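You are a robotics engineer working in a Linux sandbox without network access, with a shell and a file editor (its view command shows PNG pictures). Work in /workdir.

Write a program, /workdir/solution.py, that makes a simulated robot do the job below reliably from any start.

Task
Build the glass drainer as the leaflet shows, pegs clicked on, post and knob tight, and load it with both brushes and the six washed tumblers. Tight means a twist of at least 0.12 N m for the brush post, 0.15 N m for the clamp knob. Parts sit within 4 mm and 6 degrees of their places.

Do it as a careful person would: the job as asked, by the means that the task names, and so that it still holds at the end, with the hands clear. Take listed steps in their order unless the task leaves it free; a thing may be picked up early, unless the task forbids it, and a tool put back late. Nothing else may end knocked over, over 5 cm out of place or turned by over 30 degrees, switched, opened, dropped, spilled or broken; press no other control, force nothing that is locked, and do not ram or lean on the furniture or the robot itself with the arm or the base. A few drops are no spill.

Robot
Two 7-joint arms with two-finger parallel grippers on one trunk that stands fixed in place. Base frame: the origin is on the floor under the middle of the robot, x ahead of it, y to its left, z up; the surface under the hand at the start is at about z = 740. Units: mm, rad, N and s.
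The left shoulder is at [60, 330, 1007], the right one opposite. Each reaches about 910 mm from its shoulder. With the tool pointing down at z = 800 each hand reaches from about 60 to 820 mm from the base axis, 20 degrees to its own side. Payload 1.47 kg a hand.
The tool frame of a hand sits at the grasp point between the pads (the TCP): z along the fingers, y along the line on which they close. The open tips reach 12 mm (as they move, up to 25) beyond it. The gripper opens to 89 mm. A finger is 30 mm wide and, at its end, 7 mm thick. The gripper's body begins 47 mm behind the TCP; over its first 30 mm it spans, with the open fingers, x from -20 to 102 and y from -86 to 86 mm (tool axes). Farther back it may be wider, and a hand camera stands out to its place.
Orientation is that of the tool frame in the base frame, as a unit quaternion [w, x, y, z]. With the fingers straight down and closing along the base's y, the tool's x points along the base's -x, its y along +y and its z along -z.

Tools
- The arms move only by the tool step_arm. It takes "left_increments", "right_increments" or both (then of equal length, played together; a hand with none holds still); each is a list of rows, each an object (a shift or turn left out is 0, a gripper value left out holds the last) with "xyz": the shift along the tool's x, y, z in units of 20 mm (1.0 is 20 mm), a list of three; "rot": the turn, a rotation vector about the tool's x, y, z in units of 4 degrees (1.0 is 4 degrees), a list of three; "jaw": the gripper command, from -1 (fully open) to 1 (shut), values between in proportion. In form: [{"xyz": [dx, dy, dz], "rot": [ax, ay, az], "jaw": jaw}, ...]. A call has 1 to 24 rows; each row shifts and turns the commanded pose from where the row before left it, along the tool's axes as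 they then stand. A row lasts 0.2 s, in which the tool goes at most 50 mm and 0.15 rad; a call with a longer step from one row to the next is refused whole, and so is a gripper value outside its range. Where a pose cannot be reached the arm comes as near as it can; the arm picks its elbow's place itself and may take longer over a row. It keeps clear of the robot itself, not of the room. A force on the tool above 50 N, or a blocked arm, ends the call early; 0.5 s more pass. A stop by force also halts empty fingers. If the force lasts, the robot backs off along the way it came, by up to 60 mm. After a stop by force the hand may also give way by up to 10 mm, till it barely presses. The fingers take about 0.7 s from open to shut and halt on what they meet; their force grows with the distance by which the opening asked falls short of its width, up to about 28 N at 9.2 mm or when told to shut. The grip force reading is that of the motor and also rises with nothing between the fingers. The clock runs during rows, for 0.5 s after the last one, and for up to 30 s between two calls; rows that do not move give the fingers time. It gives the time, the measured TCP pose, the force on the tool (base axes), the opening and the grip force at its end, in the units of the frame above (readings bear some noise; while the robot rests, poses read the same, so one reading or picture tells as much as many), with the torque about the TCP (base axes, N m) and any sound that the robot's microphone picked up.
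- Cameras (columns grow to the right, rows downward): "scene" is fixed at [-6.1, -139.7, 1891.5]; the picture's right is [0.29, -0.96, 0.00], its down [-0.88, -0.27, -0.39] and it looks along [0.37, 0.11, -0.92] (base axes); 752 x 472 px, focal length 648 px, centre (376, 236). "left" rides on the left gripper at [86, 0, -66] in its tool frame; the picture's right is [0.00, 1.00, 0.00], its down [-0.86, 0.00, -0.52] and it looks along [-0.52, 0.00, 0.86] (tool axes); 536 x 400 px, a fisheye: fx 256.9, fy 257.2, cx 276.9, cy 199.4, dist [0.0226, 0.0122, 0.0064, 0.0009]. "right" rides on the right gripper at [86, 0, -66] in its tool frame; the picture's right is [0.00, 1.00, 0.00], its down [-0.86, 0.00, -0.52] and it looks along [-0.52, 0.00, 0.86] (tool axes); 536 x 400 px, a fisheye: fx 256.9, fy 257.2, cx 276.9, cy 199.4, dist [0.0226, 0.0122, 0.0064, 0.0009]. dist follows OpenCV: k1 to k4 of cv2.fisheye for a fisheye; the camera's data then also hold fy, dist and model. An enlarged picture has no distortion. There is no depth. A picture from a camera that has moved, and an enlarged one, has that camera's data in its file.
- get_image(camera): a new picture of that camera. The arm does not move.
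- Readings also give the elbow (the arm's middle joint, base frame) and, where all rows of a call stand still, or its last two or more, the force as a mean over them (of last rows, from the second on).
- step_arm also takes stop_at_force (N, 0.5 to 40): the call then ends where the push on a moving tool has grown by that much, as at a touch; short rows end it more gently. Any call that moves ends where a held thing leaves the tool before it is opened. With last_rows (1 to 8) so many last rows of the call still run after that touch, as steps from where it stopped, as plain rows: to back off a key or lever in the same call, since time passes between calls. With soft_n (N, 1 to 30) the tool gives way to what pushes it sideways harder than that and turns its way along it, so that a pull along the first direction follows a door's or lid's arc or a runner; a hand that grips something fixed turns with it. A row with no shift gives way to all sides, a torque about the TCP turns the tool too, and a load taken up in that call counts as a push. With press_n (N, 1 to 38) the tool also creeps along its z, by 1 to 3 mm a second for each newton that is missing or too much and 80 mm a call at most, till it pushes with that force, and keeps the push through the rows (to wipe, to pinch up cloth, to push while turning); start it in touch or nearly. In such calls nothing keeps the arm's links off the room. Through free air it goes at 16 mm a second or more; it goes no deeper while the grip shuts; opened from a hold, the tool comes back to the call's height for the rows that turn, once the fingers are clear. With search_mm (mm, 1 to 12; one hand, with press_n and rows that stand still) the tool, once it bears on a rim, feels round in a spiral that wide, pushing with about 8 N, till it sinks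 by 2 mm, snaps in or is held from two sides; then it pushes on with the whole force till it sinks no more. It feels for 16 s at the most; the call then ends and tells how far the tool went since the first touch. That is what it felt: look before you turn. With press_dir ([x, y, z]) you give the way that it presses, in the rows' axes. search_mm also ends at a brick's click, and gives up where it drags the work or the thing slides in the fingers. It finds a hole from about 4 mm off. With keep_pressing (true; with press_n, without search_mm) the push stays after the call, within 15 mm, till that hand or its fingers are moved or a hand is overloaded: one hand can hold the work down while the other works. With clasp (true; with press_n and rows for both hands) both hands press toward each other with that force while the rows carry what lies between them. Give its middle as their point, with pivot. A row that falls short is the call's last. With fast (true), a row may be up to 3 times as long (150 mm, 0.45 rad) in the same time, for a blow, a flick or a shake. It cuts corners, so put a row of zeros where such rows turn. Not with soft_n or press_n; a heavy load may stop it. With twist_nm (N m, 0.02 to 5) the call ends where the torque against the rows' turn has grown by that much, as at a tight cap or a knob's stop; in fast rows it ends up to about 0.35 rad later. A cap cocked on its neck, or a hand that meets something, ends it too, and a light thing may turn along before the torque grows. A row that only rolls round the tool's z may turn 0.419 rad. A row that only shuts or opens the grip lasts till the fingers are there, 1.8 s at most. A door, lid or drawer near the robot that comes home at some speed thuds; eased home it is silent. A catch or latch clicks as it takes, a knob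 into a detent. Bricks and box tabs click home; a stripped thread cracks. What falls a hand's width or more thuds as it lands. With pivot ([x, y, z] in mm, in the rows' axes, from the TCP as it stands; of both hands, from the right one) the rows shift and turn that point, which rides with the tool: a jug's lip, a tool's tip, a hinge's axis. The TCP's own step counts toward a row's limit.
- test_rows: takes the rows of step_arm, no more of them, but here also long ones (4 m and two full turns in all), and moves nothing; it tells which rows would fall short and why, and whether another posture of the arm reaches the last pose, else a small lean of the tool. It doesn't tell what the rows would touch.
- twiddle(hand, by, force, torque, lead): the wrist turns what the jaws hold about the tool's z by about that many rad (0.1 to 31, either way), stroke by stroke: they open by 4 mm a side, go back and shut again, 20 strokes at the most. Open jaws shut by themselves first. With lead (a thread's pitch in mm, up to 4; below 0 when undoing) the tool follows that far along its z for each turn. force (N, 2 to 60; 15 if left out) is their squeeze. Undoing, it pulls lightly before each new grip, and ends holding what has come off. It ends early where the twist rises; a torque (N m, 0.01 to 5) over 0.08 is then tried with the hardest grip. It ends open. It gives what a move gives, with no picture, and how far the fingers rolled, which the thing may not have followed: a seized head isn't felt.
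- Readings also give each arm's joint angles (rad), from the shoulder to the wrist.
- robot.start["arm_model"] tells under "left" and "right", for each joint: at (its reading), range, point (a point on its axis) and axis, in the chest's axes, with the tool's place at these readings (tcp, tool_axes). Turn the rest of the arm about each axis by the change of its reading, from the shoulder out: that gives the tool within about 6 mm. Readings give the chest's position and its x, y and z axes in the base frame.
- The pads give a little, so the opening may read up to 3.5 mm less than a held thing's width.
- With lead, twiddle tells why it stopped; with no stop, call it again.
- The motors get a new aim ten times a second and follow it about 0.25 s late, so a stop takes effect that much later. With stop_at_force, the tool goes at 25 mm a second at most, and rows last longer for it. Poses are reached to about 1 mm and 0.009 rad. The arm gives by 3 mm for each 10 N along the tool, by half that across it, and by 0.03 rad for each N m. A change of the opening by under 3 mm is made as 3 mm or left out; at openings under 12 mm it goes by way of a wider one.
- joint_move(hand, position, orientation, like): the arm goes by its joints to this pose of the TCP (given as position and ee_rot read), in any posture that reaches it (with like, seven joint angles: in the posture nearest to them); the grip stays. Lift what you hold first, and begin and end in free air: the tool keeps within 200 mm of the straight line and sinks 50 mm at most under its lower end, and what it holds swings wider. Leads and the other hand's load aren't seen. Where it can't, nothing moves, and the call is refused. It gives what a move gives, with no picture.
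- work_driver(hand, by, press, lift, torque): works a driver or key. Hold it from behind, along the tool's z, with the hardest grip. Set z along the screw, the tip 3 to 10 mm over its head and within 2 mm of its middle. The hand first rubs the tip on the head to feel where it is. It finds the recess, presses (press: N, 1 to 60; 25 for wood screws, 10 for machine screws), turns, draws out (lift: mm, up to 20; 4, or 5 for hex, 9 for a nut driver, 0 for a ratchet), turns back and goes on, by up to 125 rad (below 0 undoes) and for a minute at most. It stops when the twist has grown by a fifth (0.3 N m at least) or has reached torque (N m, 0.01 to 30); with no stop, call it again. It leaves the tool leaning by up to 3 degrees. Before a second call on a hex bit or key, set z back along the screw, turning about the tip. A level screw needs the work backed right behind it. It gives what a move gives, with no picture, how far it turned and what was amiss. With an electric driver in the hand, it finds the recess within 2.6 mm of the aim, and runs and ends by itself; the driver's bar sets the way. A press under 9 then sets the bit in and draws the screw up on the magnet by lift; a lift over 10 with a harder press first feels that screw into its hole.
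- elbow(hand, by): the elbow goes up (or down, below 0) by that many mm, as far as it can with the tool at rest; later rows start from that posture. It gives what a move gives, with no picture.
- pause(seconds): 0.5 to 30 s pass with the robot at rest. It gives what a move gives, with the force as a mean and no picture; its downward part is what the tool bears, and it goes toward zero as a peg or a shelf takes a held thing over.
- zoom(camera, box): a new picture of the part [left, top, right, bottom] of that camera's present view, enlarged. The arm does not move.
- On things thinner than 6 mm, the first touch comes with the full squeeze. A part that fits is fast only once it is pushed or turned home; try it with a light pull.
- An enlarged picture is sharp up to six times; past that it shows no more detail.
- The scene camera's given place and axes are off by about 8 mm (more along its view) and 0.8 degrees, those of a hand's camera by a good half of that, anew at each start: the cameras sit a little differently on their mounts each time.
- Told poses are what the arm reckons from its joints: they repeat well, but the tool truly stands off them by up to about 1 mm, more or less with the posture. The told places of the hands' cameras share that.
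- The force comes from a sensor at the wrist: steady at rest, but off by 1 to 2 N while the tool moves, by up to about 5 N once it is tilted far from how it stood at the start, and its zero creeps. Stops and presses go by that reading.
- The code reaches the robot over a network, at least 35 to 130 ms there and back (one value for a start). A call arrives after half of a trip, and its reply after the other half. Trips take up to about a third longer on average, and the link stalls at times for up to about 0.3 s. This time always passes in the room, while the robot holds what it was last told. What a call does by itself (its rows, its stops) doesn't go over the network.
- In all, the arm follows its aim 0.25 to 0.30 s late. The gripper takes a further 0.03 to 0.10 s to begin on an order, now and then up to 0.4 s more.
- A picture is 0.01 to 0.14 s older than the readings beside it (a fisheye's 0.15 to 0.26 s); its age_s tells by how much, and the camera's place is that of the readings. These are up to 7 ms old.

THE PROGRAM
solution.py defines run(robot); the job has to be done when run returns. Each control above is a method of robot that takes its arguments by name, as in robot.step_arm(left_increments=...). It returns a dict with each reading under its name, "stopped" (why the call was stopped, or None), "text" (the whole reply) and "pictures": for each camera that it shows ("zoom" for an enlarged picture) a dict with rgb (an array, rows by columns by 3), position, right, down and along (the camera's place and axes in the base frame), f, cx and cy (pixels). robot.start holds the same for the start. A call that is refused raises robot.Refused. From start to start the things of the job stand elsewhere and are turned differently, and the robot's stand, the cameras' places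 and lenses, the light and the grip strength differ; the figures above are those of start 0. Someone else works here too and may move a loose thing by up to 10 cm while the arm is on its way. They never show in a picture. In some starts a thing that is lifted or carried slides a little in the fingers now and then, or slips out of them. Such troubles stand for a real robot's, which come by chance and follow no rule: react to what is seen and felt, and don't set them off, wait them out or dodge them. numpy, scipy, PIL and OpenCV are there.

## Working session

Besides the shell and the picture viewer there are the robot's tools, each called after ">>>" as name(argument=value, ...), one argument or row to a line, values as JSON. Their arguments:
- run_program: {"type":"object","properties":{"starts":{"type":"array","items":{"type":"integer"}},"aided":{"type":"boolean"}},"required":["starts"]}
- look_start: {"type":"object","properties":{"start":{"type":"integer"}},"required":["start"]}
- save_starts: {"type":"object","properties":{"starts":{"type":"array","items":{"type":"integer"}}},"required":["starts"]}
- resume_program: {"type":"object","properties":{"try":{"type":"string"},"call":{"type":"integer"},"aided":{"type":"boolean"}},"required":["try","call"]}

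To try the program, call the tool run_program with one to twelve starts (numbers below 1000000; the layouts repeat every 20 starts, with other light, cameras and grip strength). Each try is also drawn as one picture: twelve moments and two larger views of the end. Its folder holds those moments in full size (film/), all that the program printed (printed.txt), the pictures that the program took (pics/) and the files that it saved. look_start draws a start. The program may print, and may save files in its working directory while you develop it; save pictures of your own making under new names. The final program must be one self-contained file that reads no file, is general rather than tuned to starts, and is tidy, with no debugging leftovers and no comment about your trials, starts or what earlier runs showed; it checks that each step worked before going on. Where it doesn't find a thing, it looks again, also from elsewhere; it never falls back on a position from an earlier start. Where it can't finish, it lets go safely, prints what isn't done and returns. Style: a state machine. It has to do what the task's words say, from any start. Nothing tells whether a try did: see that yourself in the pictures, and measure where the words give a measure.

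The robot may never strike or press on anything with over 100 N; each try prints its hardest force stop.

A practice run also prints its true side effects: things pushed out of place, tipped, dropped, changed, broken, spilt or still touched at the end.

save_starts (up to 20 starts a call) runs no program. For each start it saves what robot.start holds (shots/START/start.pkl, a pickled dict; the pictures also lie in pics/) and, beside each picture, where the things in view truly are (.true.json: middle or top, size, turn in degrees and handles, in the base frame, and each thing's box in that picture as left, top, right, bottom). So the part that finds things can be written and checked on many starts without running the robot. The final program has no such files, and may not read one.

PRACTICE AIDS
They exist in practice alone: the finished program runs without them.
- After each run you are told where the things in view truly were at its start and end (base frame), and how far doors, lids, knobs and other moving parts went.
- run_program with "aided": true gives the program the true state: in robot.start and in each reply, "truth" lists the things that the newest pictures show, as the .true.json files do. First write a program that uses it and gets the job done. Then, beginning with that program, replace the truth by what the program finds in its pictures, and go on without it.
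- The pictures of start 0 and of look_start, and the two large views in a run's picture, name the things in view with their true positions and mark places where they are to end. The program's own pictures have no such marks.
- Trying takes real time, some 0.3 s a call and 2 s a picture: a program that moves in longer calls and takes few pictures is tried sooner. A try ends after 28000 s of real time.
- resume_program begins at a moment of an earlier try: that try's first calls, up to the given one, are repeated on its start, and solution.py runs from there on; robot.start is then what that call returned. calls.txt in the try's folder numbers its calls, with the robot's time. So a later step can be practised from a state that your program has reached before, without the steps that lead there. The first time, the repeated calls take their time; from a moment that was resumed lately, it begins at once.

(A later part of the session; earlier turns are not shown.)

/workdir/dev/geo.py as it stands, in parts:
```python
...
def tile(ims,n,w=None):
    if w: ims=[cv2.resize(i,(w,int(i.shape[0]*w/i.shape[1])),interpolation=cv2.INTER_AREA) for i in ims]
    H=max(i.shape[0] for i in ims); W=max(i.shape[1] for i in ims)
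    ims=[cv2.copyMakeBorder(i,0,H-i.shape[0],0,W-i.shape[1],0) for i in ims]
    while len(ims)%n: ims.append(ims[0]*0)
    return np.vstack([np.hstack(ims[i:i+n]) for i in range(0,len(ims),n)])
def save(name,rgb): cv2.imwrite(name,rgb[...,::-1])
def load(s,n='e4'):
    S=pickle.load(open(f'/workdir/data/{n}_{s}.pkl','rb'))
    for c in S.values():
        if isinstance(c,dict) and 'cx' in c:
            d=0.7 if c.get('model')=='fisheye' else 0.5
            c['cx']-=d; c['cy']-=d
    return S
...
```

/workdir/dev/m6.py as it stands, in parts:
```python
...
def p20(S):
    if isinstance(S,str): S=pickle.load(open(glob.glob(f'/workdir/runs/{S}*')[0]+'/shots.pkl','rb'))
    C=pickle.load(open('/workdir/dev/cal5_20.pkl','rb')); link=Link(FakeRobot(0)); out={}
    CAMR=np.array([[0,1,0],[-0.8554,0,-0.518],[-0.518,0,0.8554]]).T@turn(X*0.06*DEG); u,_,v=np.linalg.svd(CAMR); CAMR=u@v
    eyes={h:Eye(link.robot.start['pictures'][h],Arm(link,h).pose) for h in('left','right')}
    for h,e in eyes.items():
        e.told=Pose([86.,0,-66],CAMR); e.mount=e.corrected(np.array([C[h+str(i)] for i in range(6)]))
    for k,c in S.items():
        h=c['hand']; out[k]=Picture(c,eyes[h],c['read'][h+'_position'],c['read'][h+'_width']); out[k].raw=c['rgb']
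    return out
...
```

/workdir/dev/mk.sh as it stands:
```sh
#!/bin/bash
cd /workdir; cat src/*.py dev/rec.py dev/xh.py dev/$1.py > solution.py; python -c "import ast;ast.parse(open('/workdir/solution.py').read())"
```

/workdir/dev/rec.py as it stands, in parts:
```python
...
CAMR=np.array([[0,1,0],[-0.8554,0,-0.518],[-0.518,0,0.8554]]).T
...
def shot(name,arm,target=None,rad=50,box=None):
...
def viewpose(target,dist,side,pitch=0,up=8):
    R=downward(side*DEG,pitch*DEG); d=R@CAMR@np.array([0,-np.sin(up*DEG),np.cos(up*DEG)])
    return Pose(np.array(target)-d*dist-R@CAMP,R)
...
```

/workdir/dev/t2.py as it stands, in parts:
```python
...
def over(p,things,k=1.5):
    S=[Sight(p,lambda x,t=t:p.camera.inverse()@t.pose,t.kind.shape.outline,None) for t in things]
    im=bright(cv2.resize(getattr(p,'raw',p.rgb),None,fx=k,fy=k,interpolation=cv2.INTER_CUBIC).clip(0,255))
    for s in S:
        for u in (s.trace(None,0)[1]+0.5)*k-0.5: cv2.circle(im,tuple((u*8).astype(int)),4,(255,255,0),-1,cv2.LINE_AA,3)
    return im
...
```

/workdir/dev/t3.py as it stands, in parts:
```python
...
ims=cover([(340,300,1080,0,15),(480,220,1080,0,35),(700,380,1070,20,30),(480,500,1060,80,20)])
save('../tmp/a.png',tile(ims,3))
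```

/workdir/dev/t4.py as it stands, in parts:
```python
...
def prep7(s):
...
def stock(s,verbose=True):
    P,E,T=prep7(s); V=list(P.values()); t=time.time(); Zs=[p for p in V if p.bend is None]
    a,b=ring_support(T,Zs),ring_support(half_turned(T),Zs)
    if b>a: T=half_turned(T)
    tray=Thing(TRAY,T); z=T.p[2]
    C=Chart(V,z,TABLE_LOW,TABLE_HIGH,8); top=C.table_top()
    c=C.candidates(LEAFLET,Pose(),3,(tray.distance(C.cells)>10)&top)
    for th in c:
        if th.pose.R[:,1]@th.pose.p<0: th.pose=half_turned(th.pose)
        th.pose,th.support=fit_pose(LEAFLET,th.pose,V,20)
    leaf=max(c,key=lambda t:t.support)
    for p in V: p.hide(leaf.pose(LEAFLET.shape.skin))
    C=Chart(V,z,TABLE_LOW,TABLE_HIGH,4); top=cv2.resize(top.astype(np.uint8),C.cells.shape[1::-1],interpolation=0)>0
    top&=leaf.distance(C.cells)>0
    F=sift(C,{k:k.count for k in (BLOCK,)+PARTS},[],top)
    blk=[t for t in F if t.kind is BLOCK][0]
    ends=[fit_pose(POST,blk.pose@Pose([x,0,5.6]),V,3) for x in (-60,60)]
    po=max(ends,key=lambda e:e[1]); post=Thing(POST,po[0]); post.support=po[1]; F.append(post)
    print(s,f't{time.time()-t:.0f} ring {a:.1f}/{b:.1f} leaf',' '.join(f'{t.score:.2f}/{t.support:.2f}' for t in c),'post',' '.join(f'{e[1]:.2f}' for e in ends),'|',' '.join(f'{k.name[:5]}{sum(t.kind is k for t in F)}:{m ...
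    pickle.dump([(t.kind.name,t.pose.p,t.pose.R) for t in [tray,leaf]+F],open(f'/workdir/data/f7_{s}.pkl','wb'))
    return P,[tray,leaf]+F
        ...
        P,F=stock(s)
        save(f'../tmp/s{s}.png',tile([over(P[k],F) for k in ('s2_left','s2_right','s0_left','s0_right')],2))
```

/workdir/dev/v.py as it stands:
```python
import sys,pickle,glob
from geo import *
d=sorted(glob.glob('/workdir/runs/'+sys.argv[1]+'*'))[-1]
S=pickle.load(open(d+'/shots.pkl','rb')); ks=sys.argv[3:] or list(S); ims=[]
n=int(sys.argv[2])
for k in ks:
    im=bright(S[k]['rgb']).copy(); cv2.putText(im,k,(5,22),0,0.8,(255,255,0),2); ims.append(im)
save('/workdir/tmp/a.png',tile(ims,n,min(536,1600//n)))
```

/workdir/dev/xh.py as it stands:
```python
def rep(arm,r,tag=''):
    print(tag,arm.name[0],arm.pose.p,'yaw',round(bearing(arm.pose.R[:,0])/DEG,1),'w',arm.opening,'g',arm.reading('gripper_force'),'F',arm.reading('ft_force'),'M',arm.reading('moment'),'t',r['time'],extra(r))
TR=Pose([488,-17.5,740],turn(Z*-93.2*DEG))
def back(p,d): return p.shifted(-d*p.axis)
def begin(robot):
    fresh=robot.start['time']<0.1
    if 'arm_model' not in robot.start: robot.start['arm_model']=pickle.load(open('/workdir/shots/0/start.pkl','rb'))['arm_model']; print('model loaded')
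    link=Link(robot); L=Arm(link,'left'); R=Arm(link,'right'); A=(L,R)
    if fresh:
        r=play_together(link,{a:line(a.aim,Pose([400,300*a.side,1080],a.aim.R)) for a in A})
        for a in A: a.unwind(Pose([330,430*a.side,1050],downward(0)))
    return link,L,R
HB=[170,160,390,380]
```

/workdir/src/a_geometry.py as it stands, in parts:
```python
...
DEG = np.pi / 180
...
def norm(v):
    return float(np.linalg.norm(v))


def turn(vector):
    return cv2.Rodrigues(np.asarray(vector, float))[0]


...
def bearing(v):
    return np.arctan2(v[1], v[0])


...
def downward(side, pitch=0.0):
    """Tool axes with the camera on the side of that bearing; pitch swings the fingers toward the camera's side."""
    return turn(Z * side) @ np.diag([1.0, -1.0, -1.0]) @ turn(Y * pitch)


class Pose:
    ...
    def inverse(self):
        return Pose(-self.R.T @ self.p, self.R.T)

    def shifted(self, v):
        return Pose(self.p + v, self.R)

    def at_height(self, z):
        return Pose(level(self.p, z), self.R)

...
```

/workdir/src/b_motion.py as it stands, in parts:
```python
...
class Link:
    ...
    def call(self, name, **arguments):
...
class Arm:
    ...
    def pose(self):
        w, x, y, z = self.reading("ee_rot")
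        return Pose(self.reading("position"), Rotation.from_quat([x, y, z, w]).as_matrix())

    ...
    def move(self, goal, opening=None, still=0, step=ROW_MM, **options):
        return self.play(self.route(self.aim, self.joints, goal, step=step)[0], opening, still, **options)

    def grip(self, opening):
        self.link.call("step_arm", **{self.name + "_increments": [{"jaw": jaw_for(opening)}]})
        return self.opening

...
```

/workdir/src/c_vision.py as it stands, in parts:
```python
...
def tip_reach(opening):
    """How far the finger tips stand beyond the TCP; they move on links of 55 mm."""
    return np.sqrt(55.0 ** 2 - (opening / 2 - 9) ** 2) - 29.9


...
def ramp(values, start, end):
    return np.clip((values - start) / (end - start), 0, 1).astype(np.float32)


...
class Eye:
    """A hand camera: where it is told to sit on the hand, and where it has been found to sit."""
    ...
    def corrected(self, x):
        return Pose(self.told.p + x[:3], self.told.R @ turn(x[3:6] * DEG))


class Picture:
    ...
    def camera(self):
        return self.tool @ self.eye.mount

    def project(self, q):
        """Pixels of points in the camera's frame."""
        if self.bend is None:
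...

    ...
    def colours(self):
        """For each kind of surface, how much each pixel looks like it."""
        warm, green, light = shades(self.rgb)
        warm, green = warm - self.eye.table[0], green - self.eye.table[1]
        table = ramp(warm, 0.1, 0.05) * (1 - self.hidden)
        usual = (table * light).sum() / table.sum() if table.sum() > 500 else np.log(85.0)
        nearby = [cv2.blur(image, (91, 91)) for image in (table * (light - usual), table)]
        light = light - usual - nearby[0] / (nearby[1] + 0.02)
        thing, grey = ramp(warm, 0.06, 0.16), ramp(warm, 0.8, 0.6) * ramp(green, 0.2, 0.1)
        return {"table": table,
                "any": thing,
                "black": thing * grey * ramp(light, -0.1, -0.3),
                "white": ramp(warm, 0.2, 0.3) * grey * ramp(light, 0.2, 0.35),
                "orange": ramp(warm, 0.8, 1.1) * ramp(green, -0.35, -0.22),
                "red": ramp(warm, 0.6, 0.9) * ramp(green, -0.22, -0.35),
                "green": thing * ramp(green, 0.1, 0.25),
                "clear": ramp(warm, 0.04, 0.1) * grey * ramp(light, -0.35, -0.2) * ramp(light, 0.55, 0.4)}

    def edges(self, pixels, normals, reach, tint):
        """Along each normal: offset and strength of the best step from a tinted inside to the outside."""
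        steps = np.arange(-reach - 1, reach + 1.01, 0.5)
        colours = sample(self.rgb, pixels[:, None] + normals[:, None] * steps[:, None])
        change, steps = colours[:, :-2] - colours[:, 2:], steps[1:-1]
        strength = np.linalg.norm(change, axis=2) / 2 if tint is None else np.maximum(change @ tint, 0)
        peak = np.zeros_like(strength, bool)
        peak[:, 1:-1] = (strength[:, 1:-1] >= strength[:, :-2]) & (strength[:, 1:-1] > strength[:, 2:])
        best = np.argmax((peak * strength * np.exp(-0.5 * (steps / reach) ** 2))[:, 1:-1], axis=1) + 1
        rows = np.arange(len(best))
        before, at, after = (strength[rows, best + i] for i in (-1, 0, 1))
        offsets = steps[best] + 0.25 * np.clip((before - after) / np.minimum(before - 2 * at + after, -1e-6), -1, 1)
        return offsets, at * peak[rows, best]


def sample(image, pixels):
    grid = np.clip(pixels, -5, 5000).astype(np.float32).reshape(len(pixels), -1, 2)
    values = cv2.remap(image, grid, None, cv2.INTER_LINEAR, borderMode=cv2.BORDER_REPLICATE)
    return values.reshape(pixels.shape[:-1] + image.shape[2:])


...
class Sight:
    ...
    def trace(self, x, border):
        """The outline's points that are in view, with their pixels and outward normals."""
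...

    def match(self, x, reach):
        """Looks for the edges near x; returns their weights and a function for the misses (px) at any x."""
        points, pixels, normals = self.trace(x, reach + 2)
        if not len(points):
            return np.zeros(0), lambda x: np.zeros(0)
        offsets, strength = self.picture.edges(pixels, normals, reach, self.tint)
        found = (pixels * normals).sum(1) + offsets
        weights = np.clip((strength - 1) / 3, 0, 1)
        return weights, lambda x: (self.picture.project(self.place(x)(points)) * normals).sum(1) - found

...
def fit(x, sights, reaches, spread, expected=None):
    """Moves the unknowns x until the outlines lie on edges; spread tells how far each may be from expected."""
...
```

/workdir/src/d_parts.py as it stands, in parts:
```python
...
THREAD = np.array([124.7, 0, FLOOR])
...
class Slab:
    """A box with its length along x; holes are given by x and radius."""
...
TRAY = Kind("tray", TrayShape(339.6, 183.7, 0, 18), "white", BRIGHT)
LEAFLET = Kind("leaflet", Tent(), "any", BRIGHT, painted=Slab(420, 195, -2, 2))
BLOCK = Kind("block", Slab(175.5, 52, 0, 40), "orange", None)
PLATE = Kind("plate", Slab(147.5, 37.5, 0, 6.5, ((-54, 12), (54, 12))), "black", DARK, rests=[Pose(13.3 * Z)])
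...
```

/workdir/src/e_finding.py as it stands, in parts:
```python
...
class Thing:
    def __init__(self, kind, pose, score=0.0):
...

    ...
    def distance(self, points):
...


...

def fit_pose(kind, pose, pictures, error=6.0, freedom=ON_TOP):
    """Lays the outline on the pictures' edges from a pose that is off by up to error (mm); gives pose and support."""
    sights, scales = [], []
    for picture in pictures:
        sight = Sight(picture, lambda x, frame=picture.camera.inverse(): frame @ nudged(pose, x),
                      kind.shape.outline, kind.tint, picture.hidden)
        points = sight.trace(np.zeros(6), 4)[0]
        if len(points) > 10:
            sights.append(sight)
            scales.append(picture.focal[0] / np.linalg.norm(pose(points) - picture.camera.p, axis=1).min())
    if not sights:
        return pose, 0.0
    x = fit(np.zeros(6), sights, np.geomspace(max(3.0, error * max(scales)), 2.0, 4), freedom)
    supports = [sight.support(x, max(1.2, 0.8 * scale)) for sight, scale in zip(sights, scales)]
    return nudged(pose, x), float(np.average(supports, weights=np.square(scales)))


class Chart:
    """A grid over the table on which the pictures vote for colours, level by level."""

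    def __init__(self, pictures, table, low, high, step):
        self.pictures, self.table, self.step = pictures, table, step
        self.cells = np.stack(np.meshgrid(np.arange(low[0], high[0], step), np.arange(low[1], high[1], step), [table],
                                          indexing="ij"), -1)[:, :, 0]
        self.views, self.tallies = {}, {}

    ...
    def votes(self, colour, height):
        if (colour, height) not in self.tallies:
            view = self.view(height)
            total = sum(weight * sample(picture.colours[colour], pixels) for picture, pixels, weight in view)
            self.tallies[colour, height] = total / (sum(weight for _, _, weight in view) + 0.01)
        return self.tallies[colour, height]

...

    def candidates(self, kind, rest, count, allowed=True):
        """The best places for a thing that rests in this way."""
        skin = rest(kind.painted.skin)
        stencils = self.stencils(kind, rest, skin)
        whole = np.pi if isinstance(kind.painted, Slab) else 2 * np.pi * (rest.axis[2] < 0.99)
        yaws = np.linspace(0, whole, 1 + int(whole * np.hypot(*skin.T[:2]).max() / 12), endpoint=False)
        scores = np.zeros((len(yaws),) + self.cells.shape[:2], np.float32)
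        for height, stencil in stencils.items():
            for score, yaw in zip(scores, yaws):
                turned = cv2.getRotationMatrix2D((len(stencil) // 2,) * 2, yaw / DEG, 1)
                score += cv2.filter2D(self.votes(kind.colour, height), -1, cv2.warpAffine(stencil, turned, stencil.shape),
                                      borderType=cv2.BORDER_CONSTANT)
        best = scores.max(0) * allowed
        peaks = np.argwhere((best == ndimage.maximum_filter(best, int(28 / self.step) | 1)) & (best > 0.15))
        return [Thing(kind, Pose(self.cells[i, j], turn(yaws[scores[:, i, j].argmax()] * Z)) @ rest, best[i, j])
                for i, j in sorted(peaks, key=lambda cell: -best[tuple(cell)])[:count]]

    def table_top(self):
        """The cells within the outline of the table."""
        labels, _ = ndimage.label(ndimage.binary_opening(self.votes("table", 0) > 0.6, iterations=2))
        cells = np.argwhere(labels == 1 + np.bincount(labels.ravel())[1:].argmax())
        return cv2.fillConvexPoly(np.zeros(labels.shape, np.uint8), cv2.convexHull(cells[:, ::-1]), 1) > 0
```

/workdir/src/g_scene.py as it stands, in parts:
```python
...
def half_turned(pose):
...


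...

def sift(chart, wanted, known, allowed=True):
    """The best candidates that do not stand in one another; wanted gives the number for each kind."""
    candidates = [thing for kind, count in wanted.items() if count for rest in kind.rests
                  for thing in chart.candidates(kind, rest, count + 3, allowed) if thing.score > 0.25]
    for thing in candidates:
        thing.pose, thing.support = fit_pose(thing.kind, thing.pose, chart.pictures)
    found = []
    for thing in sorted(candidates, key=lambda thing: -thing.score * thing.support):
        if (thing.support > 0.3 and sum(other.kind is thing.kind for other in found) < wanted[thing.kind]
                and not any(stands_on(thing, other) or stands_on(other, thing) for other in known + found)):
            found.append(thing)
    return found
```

View /workdir/tmp/a.png

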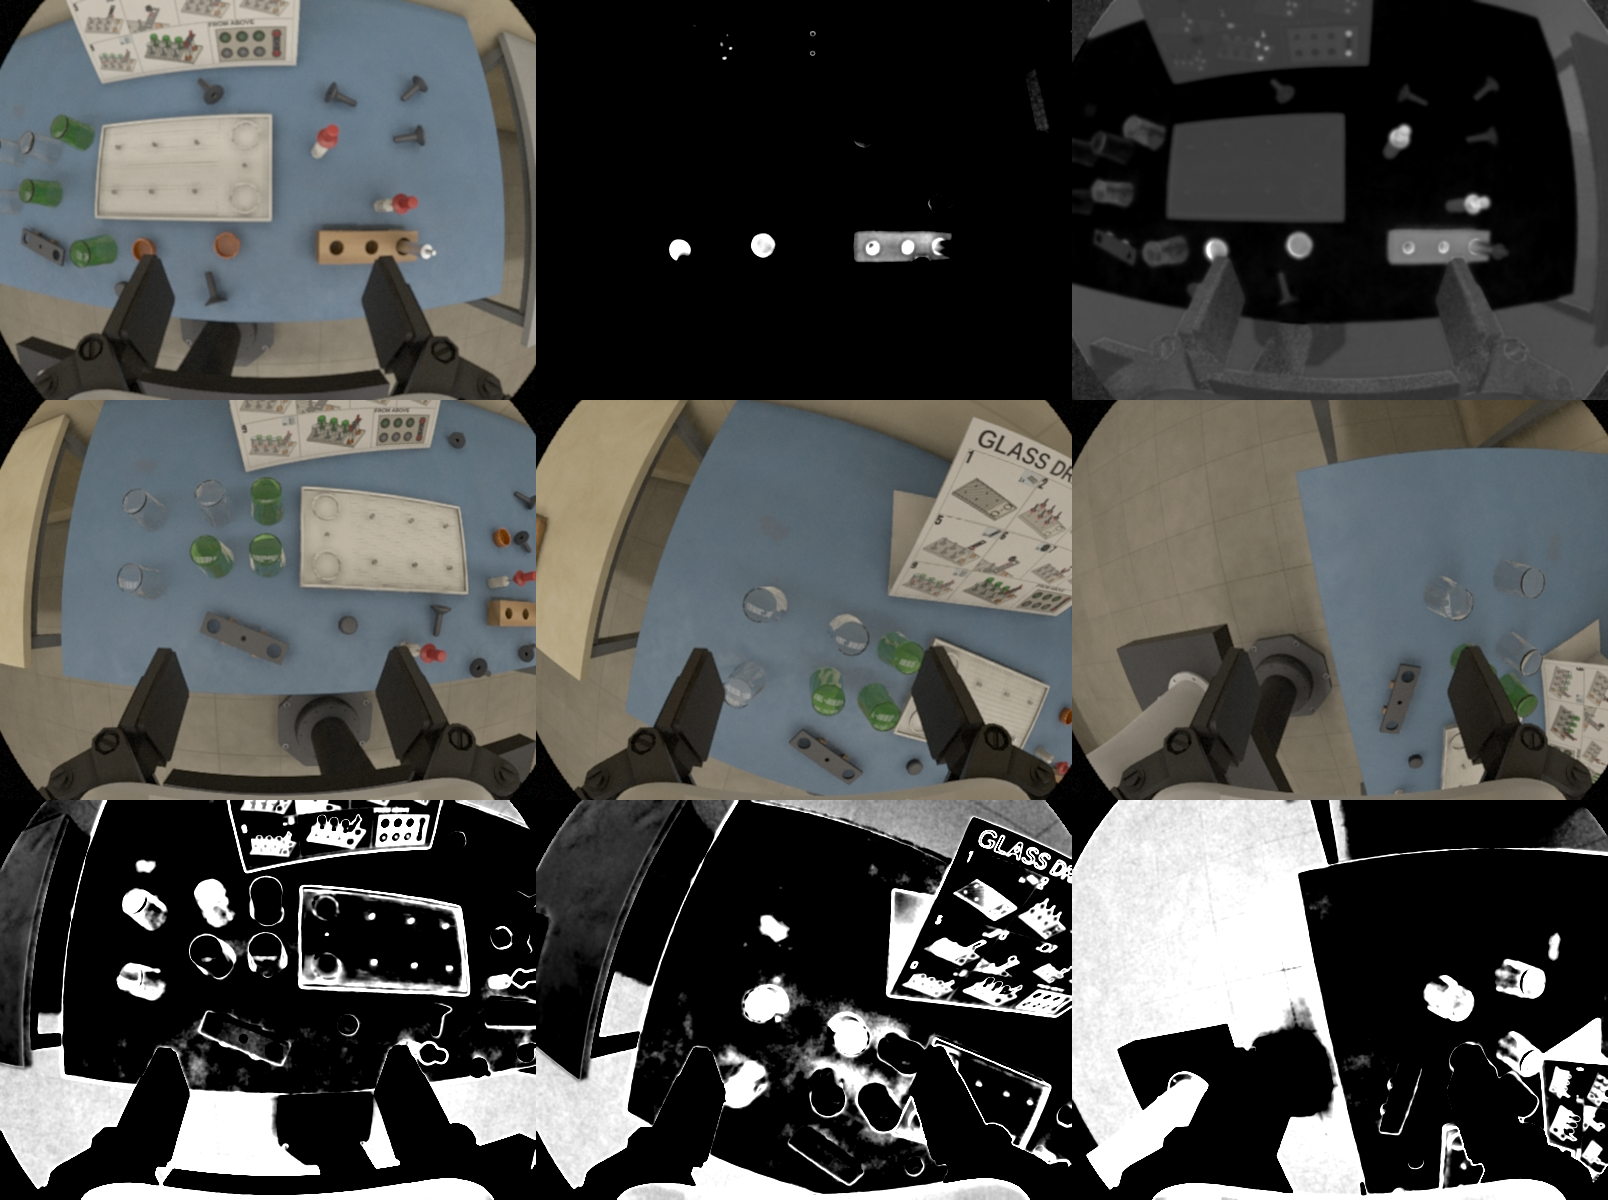

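```bash
cd /workdir; rm -f tmp/*.png; python - <<'E'
s=open('src/c_vision.py').read()
s=s.replace('''                "red": ramp''','''                "wood": ramp(warm, 0.6, 0.8) * ramp(green, -0.35, -0.22),
                "red": ramp''')
s=s.replace('''        strength = np.linalg.norm(change, axis=2) / 2 if tint is None else np.maximum(change @ tint, 0)
''','''        strength = edge_strength(change, tint)
''')
s=s.replace('''def sample(image''','''def edge_strength(change, tint):
    return np.linalg.norm(change, axis=-1) / 2 if tint is None else np.maximum(change @ tint, 0)


def sample(image''')
s=s.replace('''    def match(self, x, reach):''','''    def contrast(self, x, shifts):
        """How much edge lies under the outline when the thing is shifted (camera's axes)."""
        points, _, normals = self.trace(x, 4)
        pixels = self.picture.project(self.place(x)(points) + shifts[:, None])
        change = sample(self.picture.rgb, pixels - normals) - sample(self.picture.rgb, pixels + normals)
        return np.minimum(edge_strength(change, self.tint), 10).sum(1)

    def match(self, x, reach):''')
open('src/c_vision.py','w').write(s)
s=open('src/d_parts.py').read()
s=s.replace('Slab(175.5, 52, 0, 40), "orange"','Slab(175.5, 52, 0, 40), "wood"')
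open('src/d_parts.py','w').write(s)
s=open('src/e_finding.py').read()
s=s.replace('''    x = fit(np.zeros(6), sights, np.geomspace(max(3.0, error * max(scales)), 2.0, 4), freedom)
''','''    span = np.linspace(-error, error, 2 * min(12, int(error * max(scales) / 1.3) + 1) + 1)
    shifts = np.stack(np.meshgrid(span, span, [0]), -1).reshape(-1, 3)
    contrast = sum(scale ** 2 * sight.contrast(np.zeros(6), shifts @ sight.picture.camera.R)
                   for sight, scale in zip(sights, scales))
    x = fit(np.r_[shifts[contrast.argmax()], 0, 0, 0], sights, np.geomspace(max(3.0, 3 * max(scales)), 2.0, 4), freedom)
''').replace("error=6.0","error=8.0")
s=s.replace('''    def __init__(self, pictures, table, low, high, step):
        self.pictures, self.table, self.step = pictures, table, step''','''    def __init__(self, pictures, table, low, high, step):
        self.pictures, self.step, self.allowed = pictures, step, True''')
s=s.replace("return self.tallies[colour, height]","return self.tallies[colour, height] * self.allowed")
s=s.replace("count, allowed=True):","count):").replace("scores.max(0) * allowed","scores.max(0)")
open('src/e_finding.py','w').write(s)
s=open('src/g_scene.py').read()
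s=s.replace("known, allowed=True):","known):").replace("count + 3, allowed)","count + 3)")
open('src/g_scene.py','w').write(s)
s=open('dev/t4.py').read()
s=s.replace("c=C.candidates(LEAFLET,Pose(),3,(tray.distance(C.cells)>10)&top)","C.allowed=(tray.distance(C.cells)>10)&top; c=C.candidates(LEAFLET,Pose(),3)")
s=s.replace("top&=leaf.distance(C.cells)>0","C.allowed=top&(leaf.distance(C.cells)>0)").replace(",[],top)",",[])")
open('dev/t4.py','w').write(s)
E
cat > dev/all20.sh <<'E'
export OMP_NUM_THREADS=1; cd /workdir/dev; (python $1 0 1 2 3 4 5 6 7 8 9 > ../tmp/o1.txt 2>&1 & python $1 10 11 12 13 14 15 16 17 18 19 > ../tmp/o2.txt 2>&1; wait); cat ../tmp/o[12].txt
E
bash dev/all20.sh t4.py | grep -v "^[0-9]* \(left\|right\)" | sed 's/ring.*leaf//'
```

```text
0 t27  0.65/0.72 0.59/0.47 0.57/0.20 post 0.67 0.23 | block1:0.74/0.94 peg6:0.64/0.71 cup2:0.82/0.57 plate1:0.66/0.60 knob1:0.90/0.96 brush2:0.72/0.76 green3:0.66/0.80 clear3:0.53/0.48
1 t31  0.63/0.84 0.60/0.45 0.36/0.12 post 0.61 0.25 | block1:0.82/0.94 peg6:0.70/0.79 cup2:0.78/0.65 plate1:0.80/0.56 knob1:0.85/1.00 brush2:0.72/0.94 green3:0.64/0.82 clear3:0.52/0.54
2 t32  0.63/0.76 0.58/0.77 0.38/0.17 post 0.67 0.30 | block1:0.83/0.83 peg6:0.67/0.81 cup2:0.83/0.57 plate1:0.80/0.46 knob1:0.88/0.95 brush2:0.72/0.88 green3:0.63/0.71 clear3:0.51/0.45
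Traceback (most recent call last):
  File "/workdir/dev/t4.py", line 37, in <module>
    P,F=stock(s)
        ~~~~~^^^
  File "/workdir/dev/t4.py", line 29, in stock
    blk=[t for t in F if t.kind is BLOCK][0]
        ~~~~~~~~~~~~~~~~~~~~~~~~~~~~~~~~~^^^
IndexError: list index out of range
10 t30  0.67/0.75 0.38/0.11 0.38/0.15 post 0.68 0.26 | block1:0.81/0.96 peg6:0.69/0.82 cup2:0.83/0.62 plate1:0.79/0.44 knob1:0.89/0.97 brush2:0.74/0.93 green3:0.63/0.82 clear3:0.52/0.67
11 t33  0.58/0.26 0.57/0.78 0.56/0.78 post 0.61 0.30 | block1:0.76/0.91 peg6:0.66/0.79 cup2:0.81/0.61 plate1:0.60/0.37 knob1:0.90/0.97 brush2:0.74/0.84 green3:0.62/0.80 clear3:0.46/0.58
12 t31  0.67/0.58 0.57/0.36 0.49/0.21 post 0.62 0.30 | block1:0.76/0.89 peg6:0.69/0.86 cup2:0.71/0.61 plate1:0.78/0.56 knob1:0.85/1.00 brush2:0.73/0.90 green3:0.62/0.71 clear3:0.54/0.57
13 t28  0.64/0.86 0.59/0.44 0.39/0.16 post 0.66 0.28 | block1:0.80/0.91 peg6:0.71/0.87 cup2:0.77/0.67 plate1:0.78/0.40 knob1:0.87/0.96 brush2:0.74/0.89 green3:0.65/0.80 clear3:0.53/0.60
14 t27  0.65/0.51 0.55/0.21 0.54/0.26 post 0.59 0.27 | block1:0.79/0.91 peg6:0.67/0.78 cup2:0.80/0.64 plate1:0.78/0.66 knob1:0.87/0.99 brush2:0.74/0.85 green3:0.64/0.76 clear3:0.51/0.56
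15 t24  0.70/0.77 0.63/0.77 0.62/0.26 post 0.63 0.35 | block1:0.79/0.82 peg6:0.68/0.71 cup2:0.85/0.57 plate1:0.72/0.39 knob1:0.87/0.98 brush2:0.71/0.87 green3:0.60/0.74 clear3:0.48/0.56
16 t20  0.63/0.73 0.56/0.28 0.52/0.30 post 0.68 0.29 | block1:0.79/0.93 peg6:0.62/0.80 cup2:0.86/0.61 plate1:0.78/0.51 knob1:0.85/0.98 brush2:0.74/0.88 green3:0.64/0.80 clear3:0.51/0.55
17 t20  0.64/0.73 0.63/0.75 0.38/0.16 post 0.62 0.26 | block1:0.82/0.91 peg6:0.68/0.91 cup2:0.86/0.62 plate1:0.62/0.40 knob1:0.84/0.99 brush2:0.72/0.94 green3:0.62/0.69 clear3:0.52/0.47
18 t19  0.65/0.71 0.58/0.26 0.52/0.29 post 0.69 0.25 | block1:0.77/0.85 peg6:0.69/0.80 cup2:0.83/0.65 plate1:0.73/0.51 knob1:0.86/1.00 brush2:0.77/0.89 green3:0.63/0.76 clear3:0.50/0.57
19 t19  0.59/0.73 0.59/0.86 0.58/0.32 post 0.69 0.29 | block1:0.80/0.91 peg6:0.67/0.84 cup2:0.85/0.61 plate1:0.76/0.38 knob1:0.89/1.00 brush2:0.75/0.93 green3:0.64/0.77 clear3:0.47/0.56
```

```bash
cd /workdir/dev; rm -f ../tmp/*.png; cat > t5.py <<'E'
from t4 import *
ims=[]
for s in (3,11,19):
    P,E,T=prep7(s); V=list(P.values()); C=Chart(V,740,TABLE_LOW,TABLE_HIGH,8); tray=Thing(TRAY,T)
    g=lambda m:cv2.resize(np.repeat((m.clip(0,1)*255).astype(np.uint8)[::-1,::-1,None],3,2),None,fx=3,fy=3,interpolation=0)
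    top=C.table_top(); C.allowed=(tray.distance(C.cells)>10)&top; c=C.candidates(LEAFLET,Pose(),3)
    for th in c:
        if th.pose.R[:,1]@th.pose.p<0: th.pose=half_turned(th.pose)
        p0=th.pose.p; th.pose,th.support=fit_pose(LEAFLET,th.pose,V,20); print(s,p0,th.pose.p,bearing(th.pose.R[:,1])/DEG,th.score,th.support)
    ims+=[g(C.votes('any',0)),over(P['s1_left'],c,1),over(P['s2_right'],c,1)]
save('../tmp/a.png',tile(ims,3))
E
python t5.py
```

```text
3 [890. 148. 740.] [870.42 157.15 740.  ] -47.80814837694842 0.3563523 0.1043902171055429
3 [794. 156. 740.] [807.69 134.98 740.  ] 61.11611843321584 0.3031566 0.12067710693225149
3 [482. 228. 740.] [500.99 217.79 740.  ] -13.20296095946871 0.22580211 0.0866851000966695
11 [898. 244. 740.] [904.12 221.21 740.  ] 2.2789109287550424 0.57759315 0.2541226181377154
11 [850. 236. 740.] [856.8  213.26 740.  ] 3.319893761418215 0.57590604 0.8585769137927902
11 [850. 212. 740.] [856.8  213.12 740.  ] 3.3183031813349024 0.5643846 0.8720710632626418
19 [914. 268. 740.] [917.36 279.01 740.  ] -4.025573117448821 0.5867987 0.7109641173751435
19 [906. 228. 740.] [914.07 233.   740.  ] -4.051543024774961 0.58610535 0.8534270833332364
19 [946. 260. 740.] [929.48 237.44 740.  ] 0.9654288757065953 0.58273983 0.3338128382063724
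```

View /workdir/tmp/a.png

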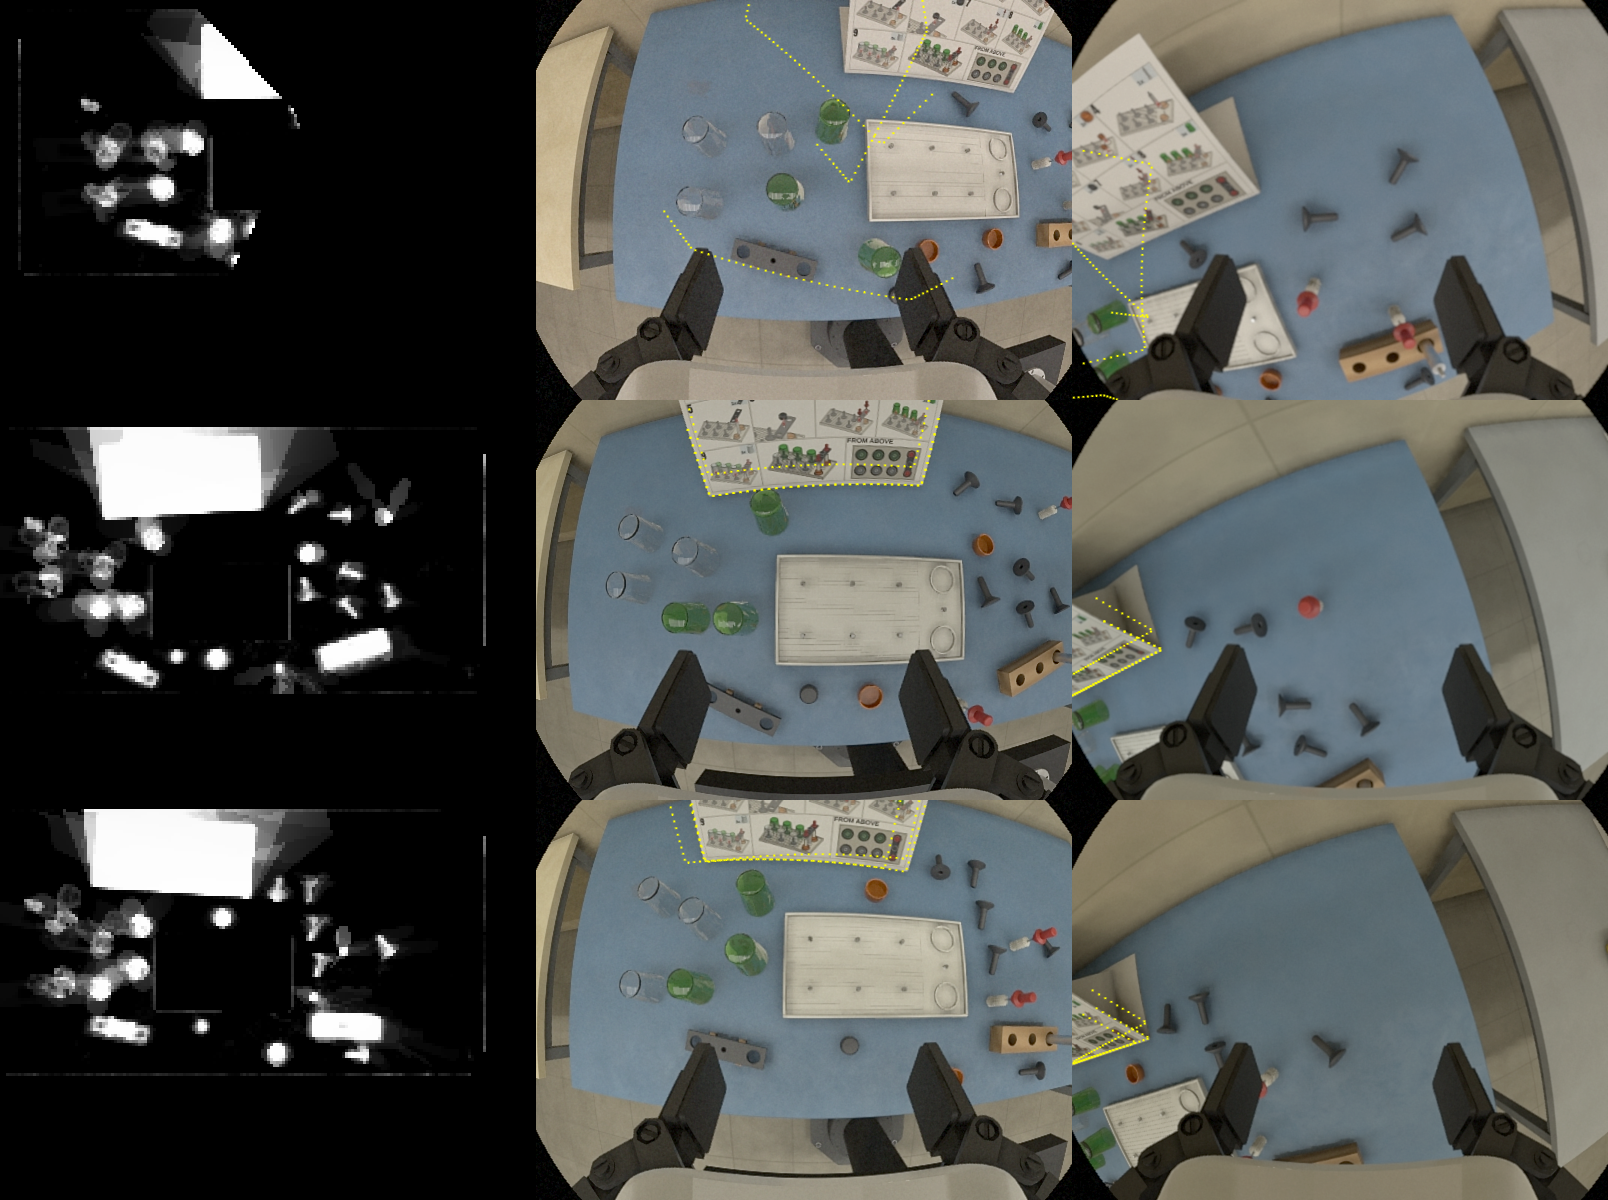

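```bash
cd /workdir; python - <<'E'
s=open('src/e_finding.py').read()
s=s.replace('''        labels, _ = ndimage.label(ndimage.binary_opening(self.votes("table", 0) > 0.6, iterations=2))
        cells = np.argwhere(labels == 1 + np.bincount(labels.ravel())[1:].argmax())
''','''        labels, _ = ndimage.label(ndimage.binary_opening(self.votes("table", 0) > 0.6, iterations=2))
        cells = np.argwhere((labels > 0) & (np.bincount(labels.ravel())[labels] > (80 / self.step) ** 2))
''')
open('src/e_finding.py','w').write(s)
s=open('dev/t4.py').read()
s=s.replace("C.allowed=(tray.distance(C.cells)>10)&top;","C.allowed=(tray.distance(C.cells)>10)&top&(C.votes('table',0)<0.1);")
open('dev/t4.py','w').write(s)
import pickle
C=pickle.load(open('dev/cal5_20.pkl','rb'))
open('dev/xh.py','a').write('CAL20='+repr({h:[round(float(C[h+str(i)]),3) for i in range(6)] for h in('left','right')})+'''
def eyes20():
    st=pickle.load(open('/workdir/shots/0/start.pkl','rb')); out={}
    u,_,v=np.linalg.svd(CAMR@turn(X*0.06*DEG))
    for h in CAL20:
        e=Eye(st['pictures'][h],Pose()); e.told=Pose([86.,0,-66],u@v); e.mount=e.corrected(np.array(CAL20[h])); out[h]=e
    return out
def pic(name,arm,E,**k):
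    c=shot(name,arm,**k); return Picture(c,E[arm.name],arm.pose.p,arm.opening)
''')
E
cat > dev/x3.py <<'E'
def main(robot):
    link,L,R=begin(robot); E=eyes20()
    R.move(R.pose.at_height(1000),opening=89); R.move(viewpose(TR.p,380,0,15)); p=pic('tray',R,E,box=[120,20,434,334])
    T,sup=fit_pose(TRAY,TR,[p],25); T,sup=fit_pose(TRAY,T,[p],5); print('tray',T.p,bearing(T.R[:,0])/DEG,sup,T(THREAD))
    R.move(Pose([330,-500,1060],downward(-30*DEG))); L.move(Pose([330,400,1000],downward(0)))
    P0=Pose([258.4,303,753.3],turn(Z*76.5*DEG)); g=Pose([0,0,-4+tip_reach(37.5)],downward(0))
    G=P0@g; L.move(G.at_height(900),opening=58); L.move(G,step=25); L.grip(0); rep(L,link.readings,'plate')
    L.move(G.at_height(960)); top=T(THREAD)+104.7*Z
    P1=Pose(top,T.R@turn(Z*np.pi/2)); G1=P1@g
    L.move(G1.shifted(50*Z)); p=pic('hover',L,E)
    q,sup=fit_pose(PLATE,L.pose@g.inverse(),[p],3,(3,3,3,2,2,2)); print('inhand',(L.pose.inverse()@q).p,g.inverse().p,sup)
    R.move(viewpose(top,430,90,70,up=10))
    L.move(G1.shifted(23*Z)); shot('p0',R,top,90); r=L.move(G1.shifted(-5*Z),stop_at_force=3); rep(L,r,'touch'); print(G1.p); shot('p1',R,top,90)
    L.grip(52); L.move(G1.shifted(90*Z)); shot('p2',R,top,90)
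    k=np.array([338.7,15.8,740]); G=Pose(k+(6+tip_reach(31))*Z,downward(0))
    L.move(G.at_height(960)); L.move(G.shifted(50*Z)); L.move(G,step=25); L.grip(0); rep(L,link.readings,'knob'); L.move(G.at_height(960))
    G2=Pose(top+(19.1+6+tip_reach(31))*Z,downward(-30*DEG)); L.move(G2.shifted(30*Z)); shot('kh',L); L.move(G2.shifted(3*Z)); shot('k0',R,top+10*Z,40)
    r=L.move(G2.shifted(-15*Z),stop_at_force=3); rep(L,r,'touch'); print(G2.p); shot('k1',R,top+10*Z,40)
    for i in range(3):
        r=link.call('twiddle',hand='left',by=15,torque=0.22,lead=1.25,force=20); L.aim=L.pose; rep(L,r,'tw'); shot(f'tw{i}',R,top,90)
        if 'rose' in r['text']: break
    L.move(L.pose.shifted(90*Z),opening=89); L.move(viewpose(top,260,0,25)); p=pic('end',L,E,box=[120,20,434,334])
    q,sup=fit_pose(PLATE,P1,[p],8); print('plate',q.p,bearing(q.R[:,0])/DEG,sup,'was',bearing(P1.R[:,0])/DEG)
    T,sup=fit_pose(TRAY,T,[p],10); print('tray',T.p,bearing(T.R[:,0])/DEG,sup)
E
dev/mk.sh x3; (bash dev/all20.sh t4.py > tmp/all.txt 2>&1 &)
```

```text
(no output)
```

>>> resume_program(
  try="013_start20",
  call=44,
)

```text
start 20: the program ran to its end; ended at 417 s after 51 calls; force stops 0; side effects: none; picture: runs/016_start20/film.png
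truly, at the start (base frame, mm): 
truly, at the end (base frame, mm): 
tray [480.64 -26.65 740.  ] -95.13712980295418 0.9736842105263158 [ 469.48 -150.85  750.8 ]
plate l [258.8 303.4 773.5] yaw 76.4 w 38.1 g 24.5 F [ 0.3 -0.2  0. ] M [0.02 0.06 0.  ] t 203.6 []
inhand [-0.59 -0.22 22.04] [ 0.    0.   20.23] 0.609375
touch l [ 469.4 -150.6  878.5] yaw -5.0 w 38.1 g 24.8 F [ 0.2 -0.1  0.3] M [ 0.02  0.   -0.02] t 220.3 ["stopped in row 4 (left hand): the force on the tool changed by as much as was asked; the commanded pose now lies on the row's line, as far along as the tool got"]
[ 469.48 -150.85  875.73]
knob l [338.9  15.8 771. ] yaw 0.0 w 0.0 g 18.9 F [ 0.2 -0.1  0.1] M [0.01 0.03 0.  ] t 232.3 []
touch l [ 469.9 -150.9  900.2] yaw -30.3 w 0.0 g 19.1 F [0.  0.  0.5] M [ 0.02  0.04 -0.01] t 242.3 ["stopped in row 1 (left hand): the force on the tool changed by as much as was asked; the commanded pose now lies on the row's line, as far along as the tool got"]
[ 469.48 -150.85  905.31]
tw l [ 469.  -151.   897.1] yaw -72.6 w 12.8 g 0.0 F [ 0.3 -0.1 -0.1] M [0.02 0.03 0.  ] t 273.1 ['fingers rolled: 3.526', 'strokes: 4', 'stopped: it turns too hard, or the strokes slip, at about 0.11 N m']
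tw l [ 469.1 -150.4  896.6] yaw -82.6 w 13.6 g 0.0 F [ 0.  -0.2 -0.2] M [ 0.04 -0.01  0.  ] t 343.1 ['fingers rolled: 9.111', 'strokes: 10', 'stopped: it turns too hard, or the strokes slip, at about 0.12 N m']
tw l [ 468.8 -150.7  896.1] yaw -82.3 w 13.6 g 0.1 F [ 0.  -0.2 -0.2] M [0.04 0.01 0.01] t 408.8 ['fingers rolled: 8.936', 'strokes: 10', 'stopped: it turns too hard, or the strokes slip, at about 0.13 N m']
plate [ 468.69 -150.62  855.5 ] -5.254583663766932 0.8374999999999999 was -5.137129802990758
tray [480.36 -26.3  740.  ] -95.27421360206131 0.8888888888888888
```

```bash
cd /workdir/dev; python v.py 016 4 tray hover p0 p1 p2 kh k1 end; grep -v "^[0-9]* \(left\|right\)" ../tmp/all.txt | sed 's/ring.*leaf//' | cut -c1-250; cat ../runs/016_start20/calls.txt | tr '\n' ';' | cut -c700-
```

```text
0 t23  0.78/0.72 0.68/0.55 0.40/0.16 post 0.67 0.23 | block1:0.74/0.94 peg6:0.64/0.71 cup2:0.82/0.57 plate1:0.66/0.60 knob1:0.90/0.96 brush2:0.72/0.76 green3:0.66/0.80 clear3:0.53/0.48
1 t26  0.75/0.84 0.68/0.84 0.38/0.21 post 0.61 0.25 | block1:0.82/0.94 peg6:0.70/0.79 cup2:0.78/0.65 plate1:0.80/0.56 knob1:0.85/1.00 brush2:0.72/0.94 green3:0.64/0.82 clear3:0.52/0.54
2 t22  0.73/0.77 0.62/0.30 0.38/0.12 post 0.67 0.30 | block1:0.83/0.83 peg6:0.67/0.81 cup2:0.83/0.57 plate1:0.80/0.46 knob1:0.88/0.95 brush2:0.72/0.88 green3:0.63/0.71 clear3:0.51/0.45
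3 t20  0.74/0.81 0.61/0.25 0.38/0.25 post 0.66 0.34 | block1:0.83/0.91 peg6:0.69/0.76 cup2:0.81/0.59 plate1:0.79/0.56 knob1:0.86/0.98 brush2:0.73/0.90 green3:0.64/0.72 clear3:0.48/0.59
4 t25  0.74/0.78 0.65/0.45 0.39/0.19 post 0.57 0.23 | block1:0.84/0.90 peg6:0.58/0.79 cup2:0.70/0.66 plate1:0.77/0.45 knob1:0.84/0.97 brush2:0.76/0.93 green3:0.64/0.80 clear3:0.57/0.43
5 t25  0.74/0.84 0.39/0.14 0.39/0.19 post 0.63 0.27 | block1:0.80/0.92 peg6:0.70/0.82 cup2:0.81/0.59 plate1:0.82/0.43 knob1:0.89/0.95 brush2:0.74/0.92 green3:0.64/0.71 clear3:0.55/0.51
6 t19  0.83/0.80 0.55/0.27 0.40/0.18 post 0.61 0.22 | block1:0.78/0.95 peg6:0.67/0.85 cup2:0.84/0.63 plate1:0.75/0.57 knob1:0.89/1.00 brush2:0.73/0.85 green3:0.64/0.82 clear3:0.54/0.54
7 t22  0.75/0.82 0.39/0.21 0.36/0.31 post 0.70 0.28 | block1:0.82/0.90 peg6:0.66/0.80 cup2:0.81/0.66 plate1:0.74/0.37 knob1:0.85/1.00 brush2:0.76/0.91 green3:0.61/0.78 clear3:0.50/0.63
8 t20  0.75/0.84 0.66/0.83 0.41/0.22 post 0.68 0.24 | block1:0.82/0.95 peg6:0.70/0.69 cup2:0.86/0.69 plate1:0.72/0.39 knob1:0.88/1.00 brush2:0.75/0.91 green3:0.62/0.71 clear3:0.56/0.52
9 t23  0.74/0.76 0.61/0.26 0.40/0.16 post 0.67 0.22 | block1:0.83/0.91 peg6:0.68/0.87 cup2:0.73/0.69 plate1:0.76/0.36 knob1:0.75/0.94 brush2:0.73/0.94 green3:0.63/0.74 clear3:0.49/0.54
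10 t25  0.80/0.75 0.39/0.17 0.37/0.21 post 0.68 0.26 | block1:0.81/0.96 peg6:0.69/0.82 cup2:0.83/0.62 plate1:0.79/0.44 knob1:0.89/0.97 brush2:0.74/0.93 green3:0.63/0.82 clear3:0.52/0.67
11 t26  0.73/0.78 0.64/0.39 0.43/0.20 post 0.61 0.30 | block1:0.76/0.91 peg6:0.66/0.79 cup2:0.81/0.61 plate1:0.60/0.37 knob1:0.90/0.97 brush2:0.74/0.84 green3:0.62/0.80 clear3:0.46/0.58
12 t21  0.81/0.58 0.51/0.25 0.51/0.20 post 0.62 0.30 | block1:0.76/0.89 peg6:0.69/0.86 cup2:0.71/0.61 plate1:0.78/0.56 knob1:0.85/1.00 brush2:0.73/0.90 green3:0.62/0.71 clear3:0.54/0.57
13 t20  0.75/0.86 0.66/0.37 0.40/0.21 post 0.66 0.28 | block1:0.80/0.91 peg6:0.71/0.87 cup2:0.77/0.67 plate1:0.78/0.40 knob1:0.87/0.96 brush2:0.74/0.89 green3:0.65/0.80 clear3:0.53/0.60
14 t26  0.75/0.51 0.42/0.10 0.39/0.21 post 0.59 0.27 | block1:0.79/0.91 peg6:0.67/0.78 cup2:0.80/0.64 plate1:0.78/0.66 knob1:0.87/0.99 brush2:0.74/0.85 green3:0.64/0.76 clear3:0.51/0.56
15 t23  0.77/0.77 0.65/0.26 0.38/0.22 post 0.63 0.35 | block1:0.79/0.82 peg6:0.68/0.71 cup2:0.85/0.57 plate1:0.72/0.39 knob1:0.87/0.98 brush2:0.71/0.87 green3:0.60/0.74 clear3:0.48/0.56
16 t19  0.71/0.45 0.57/0.26 0.57/0.31 post 0.68 0.29 | block1:0.79/0.93 peg6:0.62/0.80 cup2:0.86/0.61 plate1:0.78/0.51 knob1:0.85/0.98 brush2:0.74/0.88 green3:0.64/0.80 clear3:0.51/0.55
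17 t20  0.78/0.72 0.39/0.24 0.39/0.24 post 0.62 0.26 | block1:0.82/0.91 peg6:0.68/0.91 cup2:0.86/0.62 plate1:0.62/0.40 knob1:0.84/0.99 brush2:0.72/0.94 green3:0.62/0.69 clear3:0.52/0.47
18 t21  0.74/0.71 0.62/0.27 0.39/0.20 post 0.69 0.25 | block1:0.77/0.85 peg6:0.69/0.80 cup2:0.83/0.65 plate1:0.73/0.51 knob1:0.86/1.00 brush2:0.77/0.89 green3:0.63/0.76 clear3:0.50/0.57
19 t23  0.73/0.86 0.64/0.39 0.55/0.55 post 0.69 0.29 | block1:0.80/0.91 peg6:0.67/0.84 cup2:0.85/0.61 plate1:0.76/0.38 knob1:0.89/1.00 brush2:0.75/0.93 green3:0.64/0.77 clear3:0.47/0.56
180.9 s twiddle;42 182.2 s pause;43 182.3 s zoom;44 182.4 s zoom;45 184.3 s step_arm;46 186.2 s step_arm;47 187.5 s pause;48 187.6 s zoom;49 191.0 s step_arm;50 195.3 s step_arm;51 198.4 s step_arm;52 201.8 s step_arm;53 203.6 s step_arm;54 205.4 s step_arm;55 209.3 s step_arm;56 210.6 s pause;57 210.8 s get_image;58 215.5 s step_arm;59 217.0 s step_arm;60 218.3 s pause;61 218.4 s zoom;62 220.3 s step_arm;63 221.6 s pause;64 221.8 s zoom;65 222.8 s step_arm;66 224.3 s step_arm;67 225.6 s pause;68 225.7 s zoom;69 227.8 s step_arm;70 229.5 s step_arm;71 231.0 s step_arm;72 232.3 s step_arm;73 234.4 s step_arm;74 236.5 s step_arm;75 237.8 s pause;76 237.9 s get_image;77 239.4 s step_arm;78 240.7 s pause;79 240.8 s zoom;80 242.3 s step_arm;81 243.6 s pause;82 243.7 s zoom;83 273.1 s twiddle;84 274.4 s pause;85 274.5 s zoom;86 343.1 s twiddle;87 344.4 s pause;88 344.5 s zoom;89 408.8 s twiddle;90 410.1 s pause;91 410.2 s zoom;92 411.7 s step_arm;93 415.2 s step_arm;94 416.5 s pause;95 416.7 s zoom;
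```

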